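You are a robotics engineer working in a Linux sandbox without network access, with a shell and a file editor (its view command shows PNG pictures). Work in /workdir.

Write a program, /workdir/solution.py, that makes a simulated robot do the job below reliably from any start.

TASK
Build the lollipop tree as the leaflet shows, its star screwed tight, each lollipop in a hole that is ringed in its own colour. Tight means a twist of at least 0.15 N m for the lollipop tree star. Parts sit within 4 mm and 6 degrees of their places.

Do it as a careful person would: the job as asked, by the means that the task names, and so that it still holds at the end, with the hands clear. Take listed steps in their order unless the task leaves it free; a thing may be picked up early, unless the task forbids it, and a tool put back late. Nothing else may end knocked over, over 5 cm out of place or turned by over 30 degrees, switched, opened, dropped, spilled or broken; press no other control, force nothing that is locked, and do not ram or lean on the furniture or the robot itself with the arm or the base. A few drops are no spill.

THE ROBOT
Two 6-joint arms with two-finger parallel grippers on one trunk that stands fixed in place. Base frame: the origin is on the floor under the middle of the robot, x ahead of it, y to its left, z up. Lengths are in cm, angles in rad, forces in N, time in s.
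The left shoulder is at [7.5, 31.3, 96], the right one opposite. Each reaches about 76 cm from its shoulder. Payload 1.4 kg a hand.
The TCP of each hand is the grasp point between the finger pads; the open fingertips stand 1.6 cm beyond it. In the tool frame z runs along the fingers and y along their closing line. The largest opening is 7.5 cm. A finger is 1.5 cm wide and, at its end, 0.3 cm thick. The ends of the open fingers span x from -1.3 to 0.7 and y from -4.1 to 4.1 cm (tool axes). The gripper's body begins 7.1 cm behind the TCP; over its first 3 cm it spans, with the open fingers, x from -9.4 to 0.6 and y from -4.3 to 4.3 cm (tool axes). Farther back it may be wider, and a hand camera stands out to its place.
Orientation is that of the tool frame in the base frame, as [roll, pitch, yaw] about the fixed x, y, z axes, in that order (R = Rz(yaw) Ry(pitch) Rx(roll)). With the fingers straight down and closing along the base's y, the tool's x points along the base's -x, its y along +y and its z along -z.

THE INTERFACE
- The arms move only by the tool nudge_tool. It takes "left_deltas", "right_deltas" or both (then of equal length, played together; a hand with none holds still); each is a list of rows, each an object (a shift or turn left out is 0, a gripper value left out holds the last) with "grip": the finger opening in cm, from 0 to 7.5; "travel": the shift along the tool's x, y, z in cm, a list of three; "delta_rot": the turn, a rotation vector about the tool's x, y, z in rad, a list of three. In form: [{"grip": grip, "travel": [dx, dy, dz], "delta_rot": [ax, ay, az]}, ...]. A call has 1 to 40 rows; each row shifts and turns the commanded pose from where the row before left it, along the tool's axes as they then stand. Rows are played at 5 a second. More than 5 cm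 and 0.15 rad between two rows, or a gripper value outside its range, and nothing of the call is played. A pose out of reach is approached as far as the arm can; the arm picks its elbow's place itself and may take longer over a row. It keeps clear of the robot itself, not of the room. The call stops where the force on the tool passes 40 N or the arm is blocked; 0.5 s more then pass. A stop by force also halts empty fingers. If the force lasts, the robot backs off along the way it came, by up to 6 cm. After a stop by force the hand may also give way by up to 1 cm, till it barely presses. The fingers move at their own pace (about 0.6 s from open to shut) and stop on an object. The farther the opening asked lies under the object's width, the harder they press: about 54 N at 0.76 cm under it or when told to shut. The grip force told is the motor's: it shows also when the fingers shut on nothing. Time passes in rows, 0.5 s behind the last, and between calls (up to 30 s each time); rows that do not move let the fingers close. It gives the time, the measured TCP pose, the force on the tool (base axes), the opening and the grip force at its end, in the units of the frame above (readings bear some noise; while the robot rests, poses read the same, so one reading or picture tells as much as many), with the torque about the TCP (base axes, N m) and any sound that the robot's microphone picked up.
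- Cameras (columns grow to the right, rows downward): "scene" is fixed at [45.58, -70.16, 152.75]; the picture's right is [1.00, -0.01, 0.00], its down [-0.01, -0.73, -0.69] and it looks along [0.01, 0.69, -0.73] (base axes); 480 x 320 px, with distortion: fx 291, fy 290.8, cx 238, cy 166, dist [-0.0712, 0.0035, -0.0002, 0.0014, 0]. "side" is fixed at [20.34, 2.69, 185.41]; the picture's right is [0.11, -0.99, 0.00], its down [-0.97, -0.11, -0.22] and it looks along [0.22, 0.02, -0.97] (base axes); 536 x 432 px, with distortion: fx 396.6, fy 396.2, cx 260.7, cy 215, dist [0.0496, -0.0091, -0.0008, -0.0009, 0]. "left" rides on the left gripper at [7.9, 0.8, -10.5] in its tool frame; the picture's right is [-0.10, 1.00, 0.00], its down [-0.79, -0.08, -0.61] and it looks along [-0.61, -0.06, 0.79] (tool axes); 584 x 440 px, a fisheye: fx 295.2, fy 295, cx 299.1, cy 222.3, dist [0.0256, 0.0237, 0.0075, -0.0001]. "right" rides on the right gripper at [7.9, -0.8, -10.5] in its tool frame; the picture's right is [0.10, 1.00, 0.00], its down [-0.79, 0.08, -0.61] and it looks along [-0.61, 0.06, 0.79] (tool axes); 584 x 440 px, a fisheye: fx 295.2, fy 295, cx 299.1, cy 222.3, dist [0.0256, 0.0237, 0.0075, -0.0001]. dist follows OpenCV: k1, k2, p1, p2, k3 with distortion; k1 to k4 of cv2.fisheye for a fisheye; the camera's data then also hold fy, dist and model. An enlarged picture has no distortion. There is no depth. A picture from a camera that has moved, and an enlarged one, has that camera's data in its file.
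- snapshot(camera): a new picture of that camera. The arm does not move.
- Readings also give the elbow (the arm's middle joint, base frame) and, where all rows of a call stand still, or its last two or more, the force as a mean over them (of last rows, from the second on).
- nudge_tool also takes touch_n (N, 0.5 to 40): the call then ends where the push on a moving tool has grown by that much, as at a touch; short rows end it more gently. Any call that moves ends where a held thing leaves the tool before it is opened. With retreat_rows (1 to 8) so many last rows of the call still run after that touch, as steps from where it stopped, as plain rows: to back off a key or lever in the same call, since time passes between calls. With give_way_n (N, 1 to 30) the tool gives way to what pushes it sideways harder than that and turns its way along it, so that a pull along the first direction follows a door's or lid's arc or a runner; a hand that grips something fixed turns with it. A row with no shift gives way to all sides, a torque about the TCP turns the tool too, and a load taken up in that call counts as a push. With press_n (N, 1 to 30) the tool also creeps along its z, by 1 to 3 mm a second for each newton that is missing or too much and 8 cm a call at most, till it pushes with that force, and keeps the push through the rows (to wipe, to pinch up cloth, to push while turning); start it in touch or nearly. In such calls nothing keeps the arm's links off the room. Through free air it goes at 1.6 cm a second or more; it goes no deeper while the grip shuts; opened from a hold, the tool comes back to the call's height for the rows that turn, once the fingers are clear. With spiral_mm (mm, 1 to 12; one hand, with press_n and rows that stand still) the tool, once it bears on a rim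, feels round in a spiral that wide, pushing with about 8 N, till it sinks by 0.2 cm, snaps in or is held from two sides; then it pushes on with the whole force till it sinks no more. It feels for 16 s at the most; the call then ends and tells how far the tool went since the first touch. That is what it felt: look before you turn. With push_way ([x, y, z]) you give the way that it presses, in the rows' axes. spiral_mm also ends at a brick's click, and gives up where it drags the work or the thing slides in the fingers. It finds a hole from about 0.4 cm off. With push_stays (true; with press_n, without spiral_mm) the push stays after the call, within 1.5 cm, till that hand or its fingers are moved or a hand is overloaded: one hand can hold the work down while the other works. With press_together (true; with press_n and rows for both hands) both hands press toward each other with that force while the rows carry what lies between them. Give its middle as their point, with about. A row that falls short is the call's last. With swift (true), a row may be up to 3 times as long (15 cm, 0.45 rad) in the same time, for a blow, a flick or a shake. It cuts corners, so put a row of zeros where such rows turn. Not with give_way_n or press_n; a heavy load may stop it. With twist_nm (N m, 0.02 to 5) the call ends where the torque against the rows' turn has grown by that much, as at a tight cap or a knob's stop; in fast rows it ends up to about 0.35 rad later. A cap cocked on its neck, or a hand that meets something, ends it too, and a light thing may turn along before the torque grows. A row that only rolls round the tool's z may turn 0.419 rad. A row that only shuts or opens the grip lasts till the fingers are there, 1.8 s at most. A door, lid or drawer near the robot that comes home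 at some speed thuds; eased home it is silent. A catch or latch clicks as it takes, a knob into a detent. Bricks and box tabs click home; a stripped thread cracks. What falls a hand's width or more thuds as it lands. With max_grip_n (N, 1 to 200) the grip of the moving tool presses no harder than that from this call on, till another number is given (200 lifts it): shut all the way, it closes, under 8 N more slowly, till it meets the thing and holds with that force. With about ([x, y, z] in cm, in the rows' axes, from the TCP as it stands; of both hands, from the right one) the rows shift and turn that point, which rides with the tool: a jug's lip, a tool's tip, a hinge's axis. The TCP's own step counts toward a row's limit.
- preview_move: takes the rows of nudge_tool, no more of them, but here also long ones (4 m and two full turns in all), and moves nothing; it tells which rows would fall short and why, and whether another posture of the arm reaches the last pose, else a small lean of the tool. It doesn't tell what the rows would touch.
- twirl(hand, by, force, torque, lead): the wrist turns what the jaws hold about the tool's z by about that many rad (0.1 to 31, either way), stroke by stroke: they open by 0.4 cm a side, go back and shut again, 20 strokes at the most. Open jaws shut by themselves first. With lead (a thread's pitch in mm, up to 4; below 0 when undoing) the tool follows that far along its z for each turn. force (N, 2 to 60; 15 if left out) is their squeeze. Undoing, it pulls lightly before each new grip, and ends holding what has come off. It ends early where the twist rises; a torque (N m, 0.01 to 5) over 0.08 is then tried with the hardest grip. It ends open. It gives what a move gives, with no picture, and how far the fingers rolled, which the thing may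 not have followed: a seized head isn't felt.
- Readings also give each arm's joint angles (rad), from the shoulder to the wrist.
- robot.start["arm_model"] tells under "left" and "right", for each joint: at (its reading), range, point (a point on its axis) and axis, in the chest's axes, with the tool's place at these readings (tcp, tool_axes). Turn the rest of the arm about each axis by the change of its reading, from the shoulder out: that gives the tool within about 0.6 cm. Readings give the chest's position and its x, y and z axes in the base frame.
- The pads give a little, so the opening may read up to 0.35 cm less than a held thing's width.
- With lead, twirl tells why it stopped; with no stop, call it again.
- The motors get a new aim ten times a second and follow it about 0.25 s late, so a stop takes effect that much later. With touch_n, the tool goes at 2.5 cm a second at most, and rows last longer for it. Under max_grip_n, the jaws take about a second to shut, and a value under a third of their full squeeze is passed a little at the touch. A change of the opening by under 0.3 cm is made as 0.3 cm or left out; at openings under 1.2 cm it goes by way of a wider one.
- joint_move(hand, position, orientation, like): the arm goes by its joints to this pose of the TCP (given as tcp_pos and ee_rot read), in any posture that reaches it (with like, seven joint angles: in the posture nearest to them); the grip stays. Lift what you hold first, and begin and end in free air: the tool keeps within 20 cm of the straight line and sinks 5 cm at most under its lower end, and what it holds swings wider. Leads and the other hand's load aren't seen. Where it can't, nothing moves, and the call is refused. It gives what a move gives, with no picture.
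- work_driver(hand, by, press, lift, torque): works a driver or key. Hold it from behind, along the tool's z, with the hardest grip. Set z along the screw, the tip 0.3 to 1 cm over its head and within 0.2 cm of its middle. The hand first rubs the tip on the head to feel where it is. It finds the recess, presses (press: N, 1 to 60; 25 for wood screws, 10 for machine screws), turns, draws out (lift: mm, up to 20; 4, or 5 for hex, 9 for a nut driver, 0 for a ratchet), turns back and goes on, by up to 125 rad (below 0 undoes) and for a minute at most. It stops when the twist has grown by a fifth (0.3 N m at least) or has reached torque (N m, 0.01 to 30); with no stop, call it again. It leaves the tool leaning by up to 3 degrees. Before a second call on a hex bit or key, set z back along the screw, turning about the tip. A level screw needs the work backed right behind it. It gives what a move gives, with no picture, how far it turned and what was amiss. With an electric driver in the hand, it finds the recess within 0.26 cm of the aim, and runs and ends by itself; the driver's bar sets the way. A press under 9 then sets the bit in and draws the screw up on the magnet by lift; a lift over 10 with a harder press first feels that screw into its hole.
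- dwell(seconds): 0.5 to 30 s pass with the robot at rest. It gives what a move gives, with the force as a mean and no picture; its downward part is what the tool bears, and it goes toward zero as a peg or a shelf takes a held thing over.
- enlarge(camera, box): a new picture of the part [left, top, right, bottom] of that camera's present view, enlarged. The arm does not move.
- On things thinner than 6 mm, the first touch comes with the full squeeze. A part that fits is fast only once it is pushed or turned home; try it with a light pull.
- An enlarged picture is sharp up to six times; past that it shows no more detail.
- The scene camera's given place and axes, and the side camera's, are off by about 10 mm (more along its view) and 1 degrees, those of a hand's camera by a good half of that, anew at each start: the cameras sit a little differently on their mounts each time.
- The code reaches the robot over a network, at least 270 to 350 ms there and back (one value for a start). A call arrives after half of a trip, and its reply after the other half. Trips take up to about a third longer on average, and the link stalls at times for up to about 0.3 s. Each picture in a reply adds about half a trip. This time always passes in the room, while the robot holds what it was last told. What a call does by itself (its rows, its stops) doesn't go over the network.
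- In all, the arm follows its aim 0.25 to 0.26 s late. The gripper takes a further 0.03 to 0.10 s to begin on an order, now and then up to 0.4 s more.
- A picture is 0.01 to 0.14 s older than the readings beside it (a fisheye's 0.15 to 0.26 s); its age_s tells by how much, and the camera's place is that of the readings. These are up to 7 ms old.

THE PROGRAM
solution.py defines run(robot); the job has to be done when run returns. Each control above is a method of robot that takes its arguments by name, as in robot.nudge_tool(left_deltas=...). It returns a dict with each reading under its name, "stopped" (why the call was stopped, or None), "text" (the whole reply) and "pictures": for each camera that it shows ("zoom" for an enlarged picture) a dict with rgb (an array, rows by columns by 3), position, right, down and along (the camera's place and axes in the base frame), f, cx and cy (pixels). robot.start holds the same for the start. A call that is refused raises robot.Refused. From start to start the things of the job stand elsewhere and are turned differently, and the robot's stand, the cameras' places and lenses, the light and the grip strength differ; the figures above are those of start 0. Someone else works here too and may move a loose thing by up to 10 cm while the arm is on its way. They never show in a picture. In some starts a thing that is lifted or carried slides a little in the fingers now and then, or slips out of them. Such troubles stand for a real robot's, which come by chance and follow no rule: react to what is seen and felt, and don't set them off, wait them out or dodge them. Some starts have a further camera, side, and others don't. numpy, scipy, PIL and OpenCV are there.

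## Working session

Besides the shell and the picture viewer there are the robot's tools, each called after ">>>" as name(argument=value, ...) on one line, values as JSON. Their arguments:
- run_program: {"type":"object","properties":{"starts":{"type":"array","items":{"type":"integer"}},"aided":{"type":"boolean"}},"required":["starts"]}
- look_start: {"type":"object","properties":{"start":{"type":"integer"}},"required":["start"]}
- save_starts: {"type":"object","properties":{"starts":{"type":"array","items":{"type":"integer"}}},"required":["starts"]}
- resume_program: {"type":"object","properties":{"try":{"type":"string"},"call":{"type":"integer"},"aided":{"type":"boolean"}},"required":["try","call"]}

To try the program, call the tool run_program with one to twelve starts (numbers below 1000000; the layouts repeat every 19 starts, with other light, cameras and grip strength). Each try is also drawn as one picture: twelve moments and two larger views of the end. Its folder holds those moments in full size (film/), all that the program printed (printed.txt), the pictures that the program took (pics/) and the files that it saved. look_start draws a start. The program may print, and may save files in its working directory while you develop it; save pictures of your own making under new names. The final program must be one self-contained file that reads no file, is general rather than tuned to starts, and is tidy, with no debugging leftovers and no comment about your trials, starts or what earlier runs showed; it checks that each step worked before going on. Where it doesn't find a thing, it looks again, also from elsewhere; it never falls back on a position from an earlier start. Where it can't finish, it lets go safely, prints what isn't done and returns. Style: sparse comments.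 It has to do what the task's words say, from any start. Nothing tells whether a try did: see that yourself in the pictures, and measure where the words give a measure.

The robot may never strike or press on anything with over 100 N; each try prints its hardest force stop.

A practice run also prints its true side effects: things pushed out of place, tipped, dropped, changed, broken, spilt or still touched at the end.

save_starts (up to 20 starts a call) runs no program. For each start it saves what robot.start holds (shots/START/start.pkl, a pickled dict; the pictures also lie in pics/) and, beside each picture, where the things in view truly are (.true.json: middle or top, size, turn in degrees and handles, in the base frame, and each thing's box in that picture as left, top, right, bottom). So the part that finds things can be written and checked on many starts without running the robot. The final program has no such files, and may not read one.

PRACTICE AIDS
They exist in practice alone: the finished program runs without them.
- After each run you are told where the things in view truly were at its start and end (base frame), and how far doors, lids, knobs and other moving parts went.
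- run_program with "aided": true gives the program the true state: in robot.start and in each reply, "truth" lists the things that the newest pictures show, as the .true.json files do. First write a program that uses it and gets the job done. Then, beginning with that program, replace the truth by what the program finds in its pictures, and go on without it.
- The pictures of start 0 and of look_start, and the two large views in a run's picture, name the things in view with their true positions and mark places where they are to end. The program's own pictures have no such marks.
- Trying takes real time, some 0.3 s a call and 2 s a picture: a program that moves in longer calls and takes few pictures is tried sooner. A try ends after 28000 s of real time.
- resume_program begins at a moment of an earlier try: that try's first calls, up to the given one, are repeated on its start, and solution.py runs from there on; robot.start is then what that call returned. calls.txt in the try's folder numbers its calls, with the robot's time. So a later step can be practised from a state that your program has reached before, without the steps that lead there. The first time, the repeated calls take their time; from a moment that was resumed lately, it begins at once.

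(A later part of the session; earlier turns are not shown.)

```bash
cd /workdir; ls; ls runs; ls runs/009_start0; cat runs/009_start0/log.txt | head -80; cat build.sh
```

```text
a.png
b.png
build.sh
dev
kin.py
lib.py
m0.png
m1.png
mont.py
mt.py
pics
res.pkl
runs
shots
solution.py
start0
t.py
002_start0
003_start0
004_start1
004_start10
004_start11
004_start15
004_start16
004_start17
004_start18
004_start2
004_start3
004_start6
004_start7
004_start8
005_start16
005_start17
006_start16
007_start16
008_start16
009_start0
V.pkl
calls.txt
film
film.png
log.txt
pics
printed.txt
solution.py
0 /workdir/runs/009_start0 0
#!/bin/bash
# build.sh [extra files] -> solution.py (debug build) and lib.py
cd /workdir; cat dev/p1.py dev/dbg.py dev/p[2-9]*.py > lib.py; cat lib.py "$@" > solution.py
```

```bash
cd /workdir; cat dev/p1.py; cat dev/dbg.py
```

```text
"""Builds the lollipop tree with two arms, guided by the hand cameras. Lengths are in cm."""
import itertools

import cv2
import numpy as np
from scipy import ndimage
from scipy.optimize import least_squares
from scipy.spatial.transform import Rotation

PI = np.pi
X, Y, Z = np.eye(3)


class Trouble(Exception):
    """A step did not work."""


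# ---------------------------------------------------------------- geometry

def norm(v):
    return np.linalg.norm(v, axis=-1)


def unit(v):
    return np.asarray(v, float) / (norm(v)[..., None] + 1e-12)


def pose(p=(0, 0, 0), R=np.eye(3)):
    p = np.asarray(p, float)
    T = np.zeros(np.broadcast_shapes(p.shape[:-1], R.shape[:-2]) + (4, 4))
    T[..., :3, :3], T[..., :3, 3], T[..., 3, 3] = R, p, 1
    return T


def turn(axis, angle=1.0):
    v = np.asarray(angle, float)[..., None] * axis
    return pose(R=Rotation.from_rotvec(v.reshape(-1, 3)).as_matrix().reshape(v.shape[:-1] + (3, 3)))


def rotvec(T):
    return Rotation.from_matrix(T[..., :3, :3]).as_rotvec()


def twist(x):
    return pose(x[:3]) @ turn(x[3:6])


def inv(T):
    R = np.swapaxes(T[..., :3, :3], -1, -2)
    return pose(-(R @ T[..., :3, 3:])[..., 0], R)


def at(T):
    return T[..., :3, 3]


def axis(T, k=2):
    return T[..., :3, k]


def carry(T, points):
    return np.asarray(points, float) @ np.swapaxes(T[..., :3, :3], -1, -2) + at(T)[..., None, :]


def frame(p, z, x=(0.9, 0.31, 0.17)):
    z = unit(z)
    y = unit(np.cross(z, x))
    return pose(p, np.stack(np.broadcast_arrays(np.cross(y, z), y, z), -1))


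def angle(a, b):
    return np.arccos(np.clip(np.sum(unit(a) * unit(b), -1), -1, 1))


def wrap(a, period=2 * PI):
    return (a + period / 2) % period - period / 2


def grid(*values):
    return [g.ravel() for g in np.meshgrid(*values, indexing='ij')]


def circle(n, radius=1.0, z=0.0, start=0.0):
    a = start + np.arange(n) * 2 * PI / n
    return np.c_[radius * np.cos(a), radius * np.sin(a), np.full(n, z)]


def tube(radius, z0, z1, n=32):
    return np.r_[circle(n, radius, z0), circle(n, radius, z1)]


def brick(xs, ys, zs):
    return np.array(list(itertools.product(xs, ys, zs)), float)


def beads(a, b, r0, r1, n):
    """A row of n spheres (x, y, z, radius) from a to b."""
    return np.linspace([*a, r0], [*b, r1], n)


# ---------------------------------------------------------------- kinematics

UPPER, FORE, WRIST, HAND = 26.4, (24.5, 0, 6.0), 7.4, (4.4, 0, 16.63)
LOW = np.array([-2.0, -1.53, 0.04, -1.535, -1.535, -2.059])
HIGH = np.array([2.0, 2.05, 3.05, 1.535, 1.535, 2.059])


def links(q):
    """Frames of upper arm, forearm, wrist, wrist yoke and tool, seen from the shoulder."""
    q = np.moveaxis(q, -1, 0)
    upper = turn(Z, q[0]) @ pose(2 * X) @ turn(Y, q[1])
    fore = upper @ pose(UPPER * Z) @ turn(Y, q[2] - PI / 2)
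    wrist = fore @ pose(FORE) @ turn(Y, q[3])
    yoke = wrist @ pose(WRIST * X) @ turn(Z, q[4]) @ turn(Y, PI / 2)
    return upper, fore, wrist, yoke, yoke @ turn(Z, q[5]) @ pose(HAND)


def solve(T):
    """Joint angles for tool poses seen from the shoulder; nan out of reach."""
    w = at(T @ pose(-np.array(HAND)))
    q0 = np.arctan2(w[..., 1], w[..., 0])
    Q = turn(Z, -q0) @ T
    z = axis(Q)
    q4, pitch = np.arcsin(np.clip(z[..., 1], -1, 1)), np.arctan2(-z[..., 2], z[..., 0])
    M = inv(turn(Y, pitch) @ turn(Z, q4) @ turn(Y, PI / 2)) @ Q
    r, h = norm(w[..., :2]) - 2 - WRIST * np.cos(pitch), w[..., 2] + WRIST * np.sin(pitch)
    d = np.hypot(r, h)
    c = (UPPER ** 2 + d ** 2 - np.dot(FORE, FORE)) / (2 * UPPER * d)
    q1 = np.arctan2(r, h) - np.arccos(np.where(np.abs(c) < 1, c, np.nan))
    slope = np.arctan2(UPPER * np.cos(q1) - h, r - UPPER * np.sin(q1)) + np.arctan2(FORE[2], FORE[0])
    return np.stack([q0, q1, slope - q1 + PI / 2, pitch - slope, q4, np.arctan2(M[..., 1, 0], M[..., 0, 0])], -1)


def leeway(q):
    return np.nan_to_num(np.minimum(q - LOW, HIGH - q), nan=-1).min(-1)


# ---------------------------------------------------------------- pictures

def camera_pose(picture):
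    R = np.array([picture['right'], picture['down'], picture['along']], float).T
    return pose(picture['position'], Rotation.from_matrix(R).as_matrix())


class View:
    """A hand camera's picture with the joint angles it was taken at."""

    def __init__(self, arm, picture):
        self.arm, self.width, self.rgb = arm, arm.width, picture['rgb']
        self.f = np.array([picture['f'], picture.get('fy', picture['f'])])
        self.c = np.array([picture['cx'], picture['cy']])
        self.k = picture['dist'] if picture.get('model') == 'fisheye' else None
        self.q = arm.read_joints(camera_pose(picture) @ inv(arm.mount))
        self.cache = {}
        self.place()

    def place(self):
        self.tool = self.arm.fk(self.q)
        self.T = self.tool @ self.arm.eye

    def bend(self, t):
        return t * np.polyval([*self.k[::-1], 1], t * t)

    def pixel(self, c):
        if self.k is None:
            return c[..., :2] / np.maximum(c[..., 2:], 1e-3) * self.f + self.c
        r = norm(c[..., :2]) + 1e-9
        return c[..., :2] * (self.bend(np.arctan2(r, c[..., 2])) / r)[..., None] * self.f + self.c

    def project(self, points):
        return self.pixel((np.asarray(points, float) - at(self.T)) @ self.T[:3, :3])

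    def sight(self, px):
        xy = (np.asarray(px, float) - self.c) / self.f
        if self.k is None:
            return unit(np.concatenate([xy, np.ones_like(xy[..., :1])], -1))
        table = np.linspace(0, 1.6, 800)
        t = np.interp(norm(xy), self.bend(table), table)[..., None]
        return np.concatenate([unit(xy) * np.sin(t), np.cos(t)], -1)

    def ray(self, px):
        return self.sight(px) @ self.T[:3, :3].T

    def on_level(self, px, z):
        d = self.ray(px)
        return at(self.T) + d * ((z - self.T[2, 3]) / np.minimum(d[..., 2:], -1e-3))

    def sample(self, image, px, outside=0.0):
        px = np.asarray(px, np.float32)
        flat = px.reshape(-1, 2)
        padded = np.resize(flat, (-(-len(flat) // 1024), 1024, 2))
        out = cv2.remap(image, padded, None, cv2.INTER_LINEAR, borderValue=(outside,) * 4)
        return out.reshape((-1,) + image.shape[2:])[:len(flat)].reshape(px.shape[:-1] + image.shape[2:])

    def kept(self, key, make):
        if key not in self.cache:
            self.cache[key] = np.asarray(make(), np.float32)
        return self.cache[key]

    @property
    def smooth(self):
        return self.kept('smooth', lambda: cv2.GaussianBlur(self.rgb.astype(np.float32), (0, 0), 0.7) + 2)

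    @property
    def tone(self):
        """Red-blue and green-magenta log chroma and log brightness, relative to the base's white."""
        mix = np.array([[1, 0, -1], [-0.5, 1, -0.5], [1 / 3, 1 / 3, 1 / 3]]).T
        return self.kept('tone', lambda: np.log(self.smooth / self.arm.white) @ mix)
import pickle, time, os, io, types
np.set_printoptions(precision=2, suppress=True, linewidth=170)
CALLS = [0]
OFF = os.environ.get('OFF')
def LOG(*a):
    a = [round(float(x), 2) if isinstance(x, (float, np.floating)) else x for x in a]
    if OFF: print(*a)
    else:
        with open('log.txt', 'a') as f: print(CALLS[0], *a, file=f)
_G = globals()
class _P(pickle.Pickler):
    def persistent_id(self, o):
        if type(o).__name__ in ('Robot', 'Spy'): return 'robot'
        if isinstance(o, type) and _G.get(o.__name__) is o and o.__module__ == __name__: return 'class:' + o.__name__
        if isinstance(o, dict) and 'smooth' in o: return 'cache'
class _U(pickle.Unpickler):
    robot = None
    def persistent_load(self, k):
        return self.robot if k == 'robot' else {} if k == 'cache' else _G[k[6:]]
def SAVE(name, obj):
    if OFF: return
    with open(name + '.pkl', 'wb') as f: _P(f).dump(obj)
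def LOAD(path, robot=None):
    u = _U(open(path, 'rb')); u.robot = robot
    return u.load()
class Spy:
    def __init__(self, robot):
        self.r = robot; self.start = robot.start; self.Refused = robot.Refused; self.truth = robot.start.get('truth'); self.clock = 0
    def __getattr__(self, name):
        def call(**kw):
            CALLS[0] += 1
            r = getattr(self.r, name)(**kw)
            if r.get('truth'): self.truth = r['truth']
            self.clock = r.get('clock', self.clock); self.last = r
            for k in r:
                if 'sound' in k or 'heard' in k: LOG('   SOUND', k, r[k])
            return r
        return call
```

```bash
cd /workdir; cat dev/p3.py; cat dev/e1.py
```

```text
# ---------------------------------------------------------------- arms

class Arm:
    def __init__(self, robot, name):
        self.robot, self.name = robot, name
        start = robot.start
        model = start['arm_model'][name]
        self.shoulder = np.array([*model['point'][0][:2], model['point'][1][2]]) + start['chest position']
        self.side = np.sign(self.shoulder[1])
        self.error = np.zeros(15)
        self.white = np.full(3, 190.0)
        self.read(start)
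        self.aim = self.q
        self.mount = inv(self.reading) @ camera_pose(start['pictures'][name])
        self.lens = View(self, start['pictures'][name])
        self.load = None

    def read(self, reply):
        self.reading = pose(reply[self.name + '_tcp_pos'], Rotation.from_euler('xyz', reply[self.name + '_ee_rot']).as_matrix())
        self.q = self.read_joints(self.reading)
        self.width = reply[self.name + '_grip_width']
        self.force = np.array(reply[self.name + '_ft_force'])
        self.torque = np.array(reply[self.name + '_torque'])
        self.stopped = reply['stopped']

    def read_joints(self, T):
        return solve(pose(-self.shoulder) @ T)

    def links(self, q):
        root = pose(self.shoulder + self.error[12:])
        return [root @ link for link in links(q + self.error[:6])]

    def fk(self, q):
        return self.links(q)[-1]

    def ik(self, T):
        return solve(pose(-self.shoulder - self.error[12:]) @ T) - self.error[:6]

    @property
    def T(self):
        return self.fk(self.q)

    @property
    def eye(self):
        return self.mount @ twist(self.error[6:12])

    def rows(self, path, pace):
        """Rows that lead the commanded pose along a path of joint angles."""
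        path = np.vstack([self.aim, path])
        fine = np.vstack([np.linspace(a, b, 24, endpoint=False) for a, b in zip(path, path[1:])] + [path[-1]])
        T = links(fine)[-1]
        step = inv(T[:-1]) @ T[1:]
        cost = np.max([norm(at(step)) / 4.5, norm(rotvec(step)) / 0.135, np.abs(np.diff(fine, axis=0)).max(1) / 0.2], 0)
        cost = np.r_[0, np.cumsum(cost + 1e-9)] / pace
        marks = np.linspace(0, cost[-1], int(cost[-1]) + 2)
        q = np.stack([np.interp(marks, cost, joint) for joint in fine.T], 1)
        T = links(q)[-1]
        return q[1:], [{'travel': at(s).tolist(), 'delta_rot': rotvec(s).tolist()} for s in inv(T[:-1]) @ T[1:]]

    def play(self, path, pace=1.0, **options):
        """Follows the path; False if the robot stopped on the way."""
        q, rows = self.rows(path, pace)
        for k in range(0, len(rows), 40):
            self.read(self.robot.nudge_tool(**{self.name + '_deltas': rows[k:k + 40]}, **options))
            self.aim = self.q if self.stopped else q[k:k + 40][-1]
            if self.stopped:
                LOG('   stop', self.name, self.stopped[:110], at(self.T), self.force)  #D
                return False
        return True

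    def grip(self, width, force=200):
        self.read(self.robot.nudge_tool(**{self.name + '_deltas': [{'grip': float(width)}]}, max_grip_n=force))
        return self.width

    def snapshot(self):
        return View(self, self.robot.snapshot(camera=self.name)['pictures'][self.name])

    def zoom(self, points, margin=1.0):
        """An enlarged picture that holds the points with a margin around them."""
        c = carry(inv(self.T @ self.eye), np.reshape(points, (-1, 3)))
        px = self.lens.pixel(c)
        size = np.array(self.lens.rgb.shape[1::-1])
        half = np.clip(np.ptp(px, axis=0).max() / 2 + margin * self.lens.f[0] / norm(c).min(), 45, size[1] / 2 - 1)
        middle = np.clip((px.min(0) + px.max(0)) / 2, half, size - half)
        box = np.r_[middle - half, middle + half].astype(int).tolist()
        return View(self, self.robot.enlarge(camera=self.name, box=box)['pictures']['zoom'])
def run(robot):
    robot=Spy(robot);rng=np.random.default_rng(1)
    A=[Arm(robot,h) for h in('left','right')]
    tr=robot.truth
    pk=[t['centre'] for t in tr if t['tilt']<5 and t['centre'][1]<0 and 'ball' in t['name']]
    bx={0:48,1:43,2:53,3:48,4:48,5:43,6:38,7:48,8:38,9:43,10:38,11:43,13:48,14:48,15:48,16:43,17:43,18:43}
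    import json,glob
    s=int(os.getcwd().split('start')[-1])%19 if 'start' in os.getcwd() else None
    LOG(os.getcwd(),s)
    B=np.array([bx[s],{2:-3}.get(s,7 if s in(1,3,5,6,7,14,17,18) else 2),77.2])
    home=lambda a:np.array([a.side*.3,-.3,2.1,1.2,0,0])
    for a in A: a.play([home(a)])
    V=[]
    for a in A:
        V.append(('tips',a.zoom(carry(a.T,[[0,-4,1.6],[0,4,1.6]]),1.)))
        a.grip(0)
        for tag,P,n,dist in(('cal',B,9,(24,40)),('far',B+[2,a.side*36,-1],5,(26,36))):
            N=6000
            d=unit(np.c_[rng.uniform(-1,.3,N),rng.uniform(-1,1,N),np.ones(N)]);c=P+d*rng.uniform(*dist,N)[:,None]
            T=frame(c,-d)@turn(Z,rng.uniform(-PI,PI,N))@turn(X,-.35)@inv(a.eye)
            q=a.ik(T);H=carry(T,[[0,0,1.6],[-9.4,4.3,-6],[-9.4,-4.3,-6],[8,0,-9]])
            good=(leeway(q)>.08)&(H[...,2].min(1)>94.5)&(H[...,0].max(1)<B[0]+9)&(at(T)[:,0]>20)&(at(T)[:,1]*a.side>-8)&(H[...,1].min(1)>B[1]-50)
            q=q[good];d=d[good];F=np.c_[q*[2,1,1,1,1,.6]] if tag=='cal' else d
            pick=[np.argmax(d[:,2])]
            while len(pick)<n: pick.append(np.argmax(norm(F[:,None]-F[pick]).min(1)))
            q=list(q[pick])
            while q:
                k=np.argmin(np.abs(np.array(q)-a.q).max(1));g=q.pop(k)
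                mid=(g+a.q)/2
                if a.fk(mid)[2,3]<96: mid[1]-=.12;mid[2]-=.05
                a.play([mid,g]);V.append((tag,a.snapshot()))
        a.play([home(a)]);a.grip(7.5)
    SAVE('V',(A,V,tr,B))
```

```bash
cd /workdir; ls runs/009_start0/pics | head -80; cat runs/009_start0/printed.txt; cat runs/009_start0/calls.txt | cut -c1-150 | head -30; cat mt.py
```

```text
000_left.json
000_left.png
000_right.json
000_right.png
000_scene.json
000_scene.png
000_side.json
000_side.png
003_zoom.json
003_zoom.png
007_left.json
007_left.png
010_left.json
010_left.png
012_left.json
012_left.png
015_left.json
015_left.png
017_left.json
017_left.png
020_left.json
020_left.png
023_left.json
023_left.png
025_left.json
025_left.png
028_left.json
028_left.png
030_left.json
030_left.png
033_left.json
033_left.png
035_left.json
035_left.png
038_left.json
038_left.png
040_left.json
040_left.png
044_zoom.json
044_zoom.png
048_right.json
048_right.png
050_right.json
050_right.png
053_right.json
053_right.png
055_right.json
055_right.png
058_right.json
058_right.png
061_right.json
061_right.png
063_right.json
063_right.png
066_right.json
066_right.png
068_right.json
068_right.png
071_right.json
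071_right.png
073_right.json
073_right.png
076_right.json
076_right.png
078_right.json
078_right.png
081_right.json
081_right.png
1 1.7 s nudge_tool
2 3.2 s nudge_tool
3 3.5 s enlarge
4 5.2 s nudge_tool
5 7.7 s nudge_tool
6 8.1 s snapshot
7 10.7 s nudge_tool
8 11.1 s snapshot
9 14.3 s nudge_tool
10 14.7 s snapshot
11 19.3 s nudge_tool
12 19.7 s snapshot
13 21.6 s nudge_tool
14 22.0 s snapshot
15 24.5 s nudge_tool
16 24.8 s snapshot
17 32.1 s nudge_tool
18 32.5 s snapshot
19 34.5 s nudge_tool
20 34.9 s snapshot
21 38.0 s nudge_tool
22 38.3 s snapshot
23 41.0 s nudge_tool
24 41.4 s snapshot
25 43.5 s nudge_tool
26 43.8 s snapshot
27 46.5 s nudge_tool
28 46.8 s snapshot
29 52.5 s nudge_tool
30 52.9 s snapshot
import sys
from PIL import Image
import numpy as np
out=sys.argv[1]; n=int(sys.argv[2]); fs=sys.argv[3:]
ims=[Image.open(f).convert('RGB') for f in fs]
w=max(i.width for i in ims);h=max(i.height for i in ims)
M=Image.new('RGB',(w*n,h*((len(ims)+n-1)//n)))
for k,i in enumerate(ims): M.paste(i,(w*(k%n),h*(k//n)))
M.save(out)
```

View /workdir/runs/009_start0/film.png

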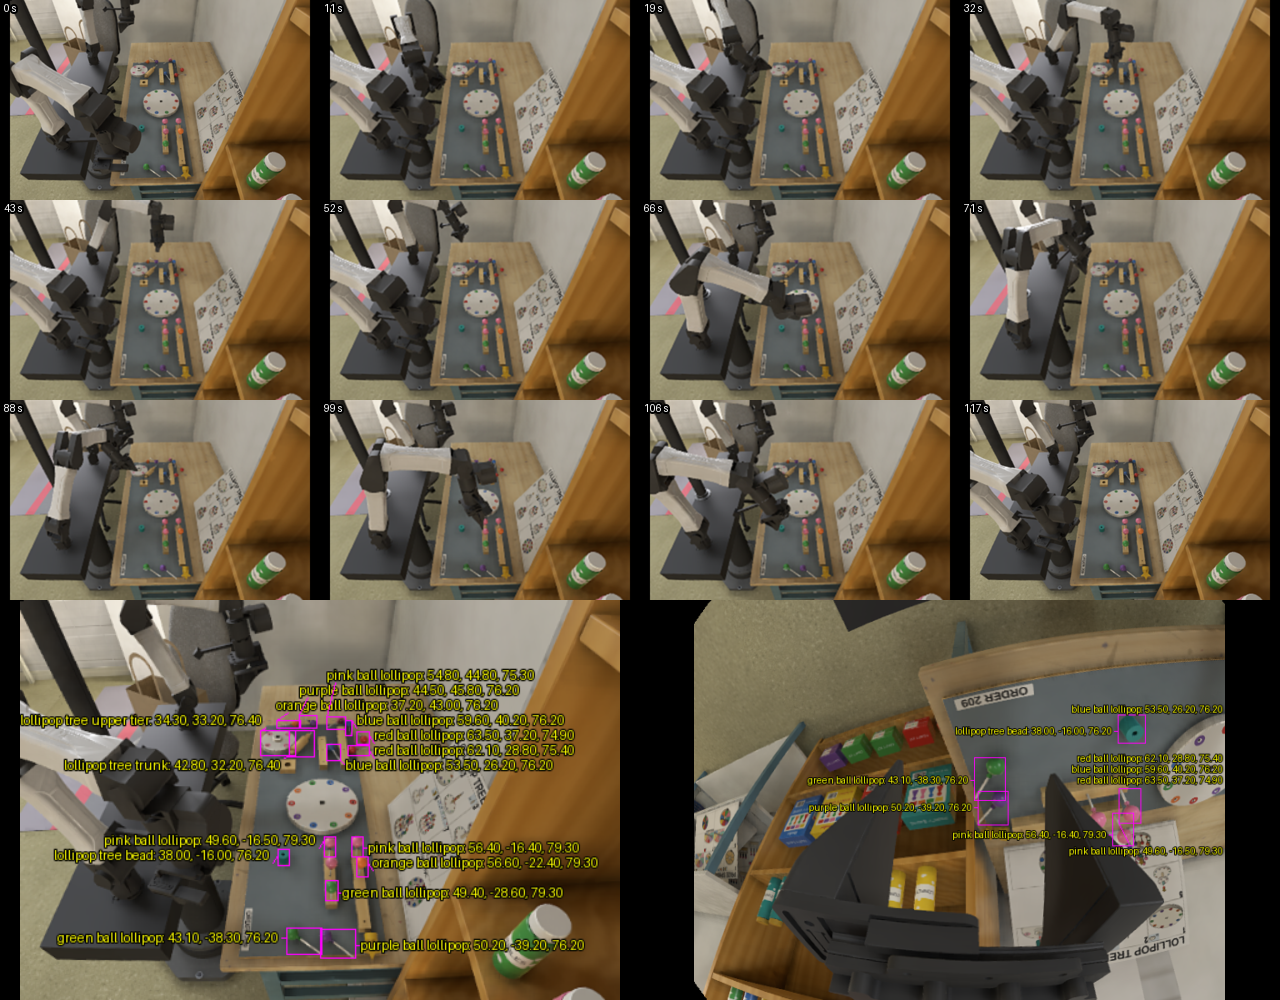

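```bash
cd /workdir; python mt.py a.png 3 runs/009_start0/pics/{003_zoom,007_left,012_left,020_left,028_left,030_left,033_left,035_left,040_left}.png
```

```text
(no output)
```

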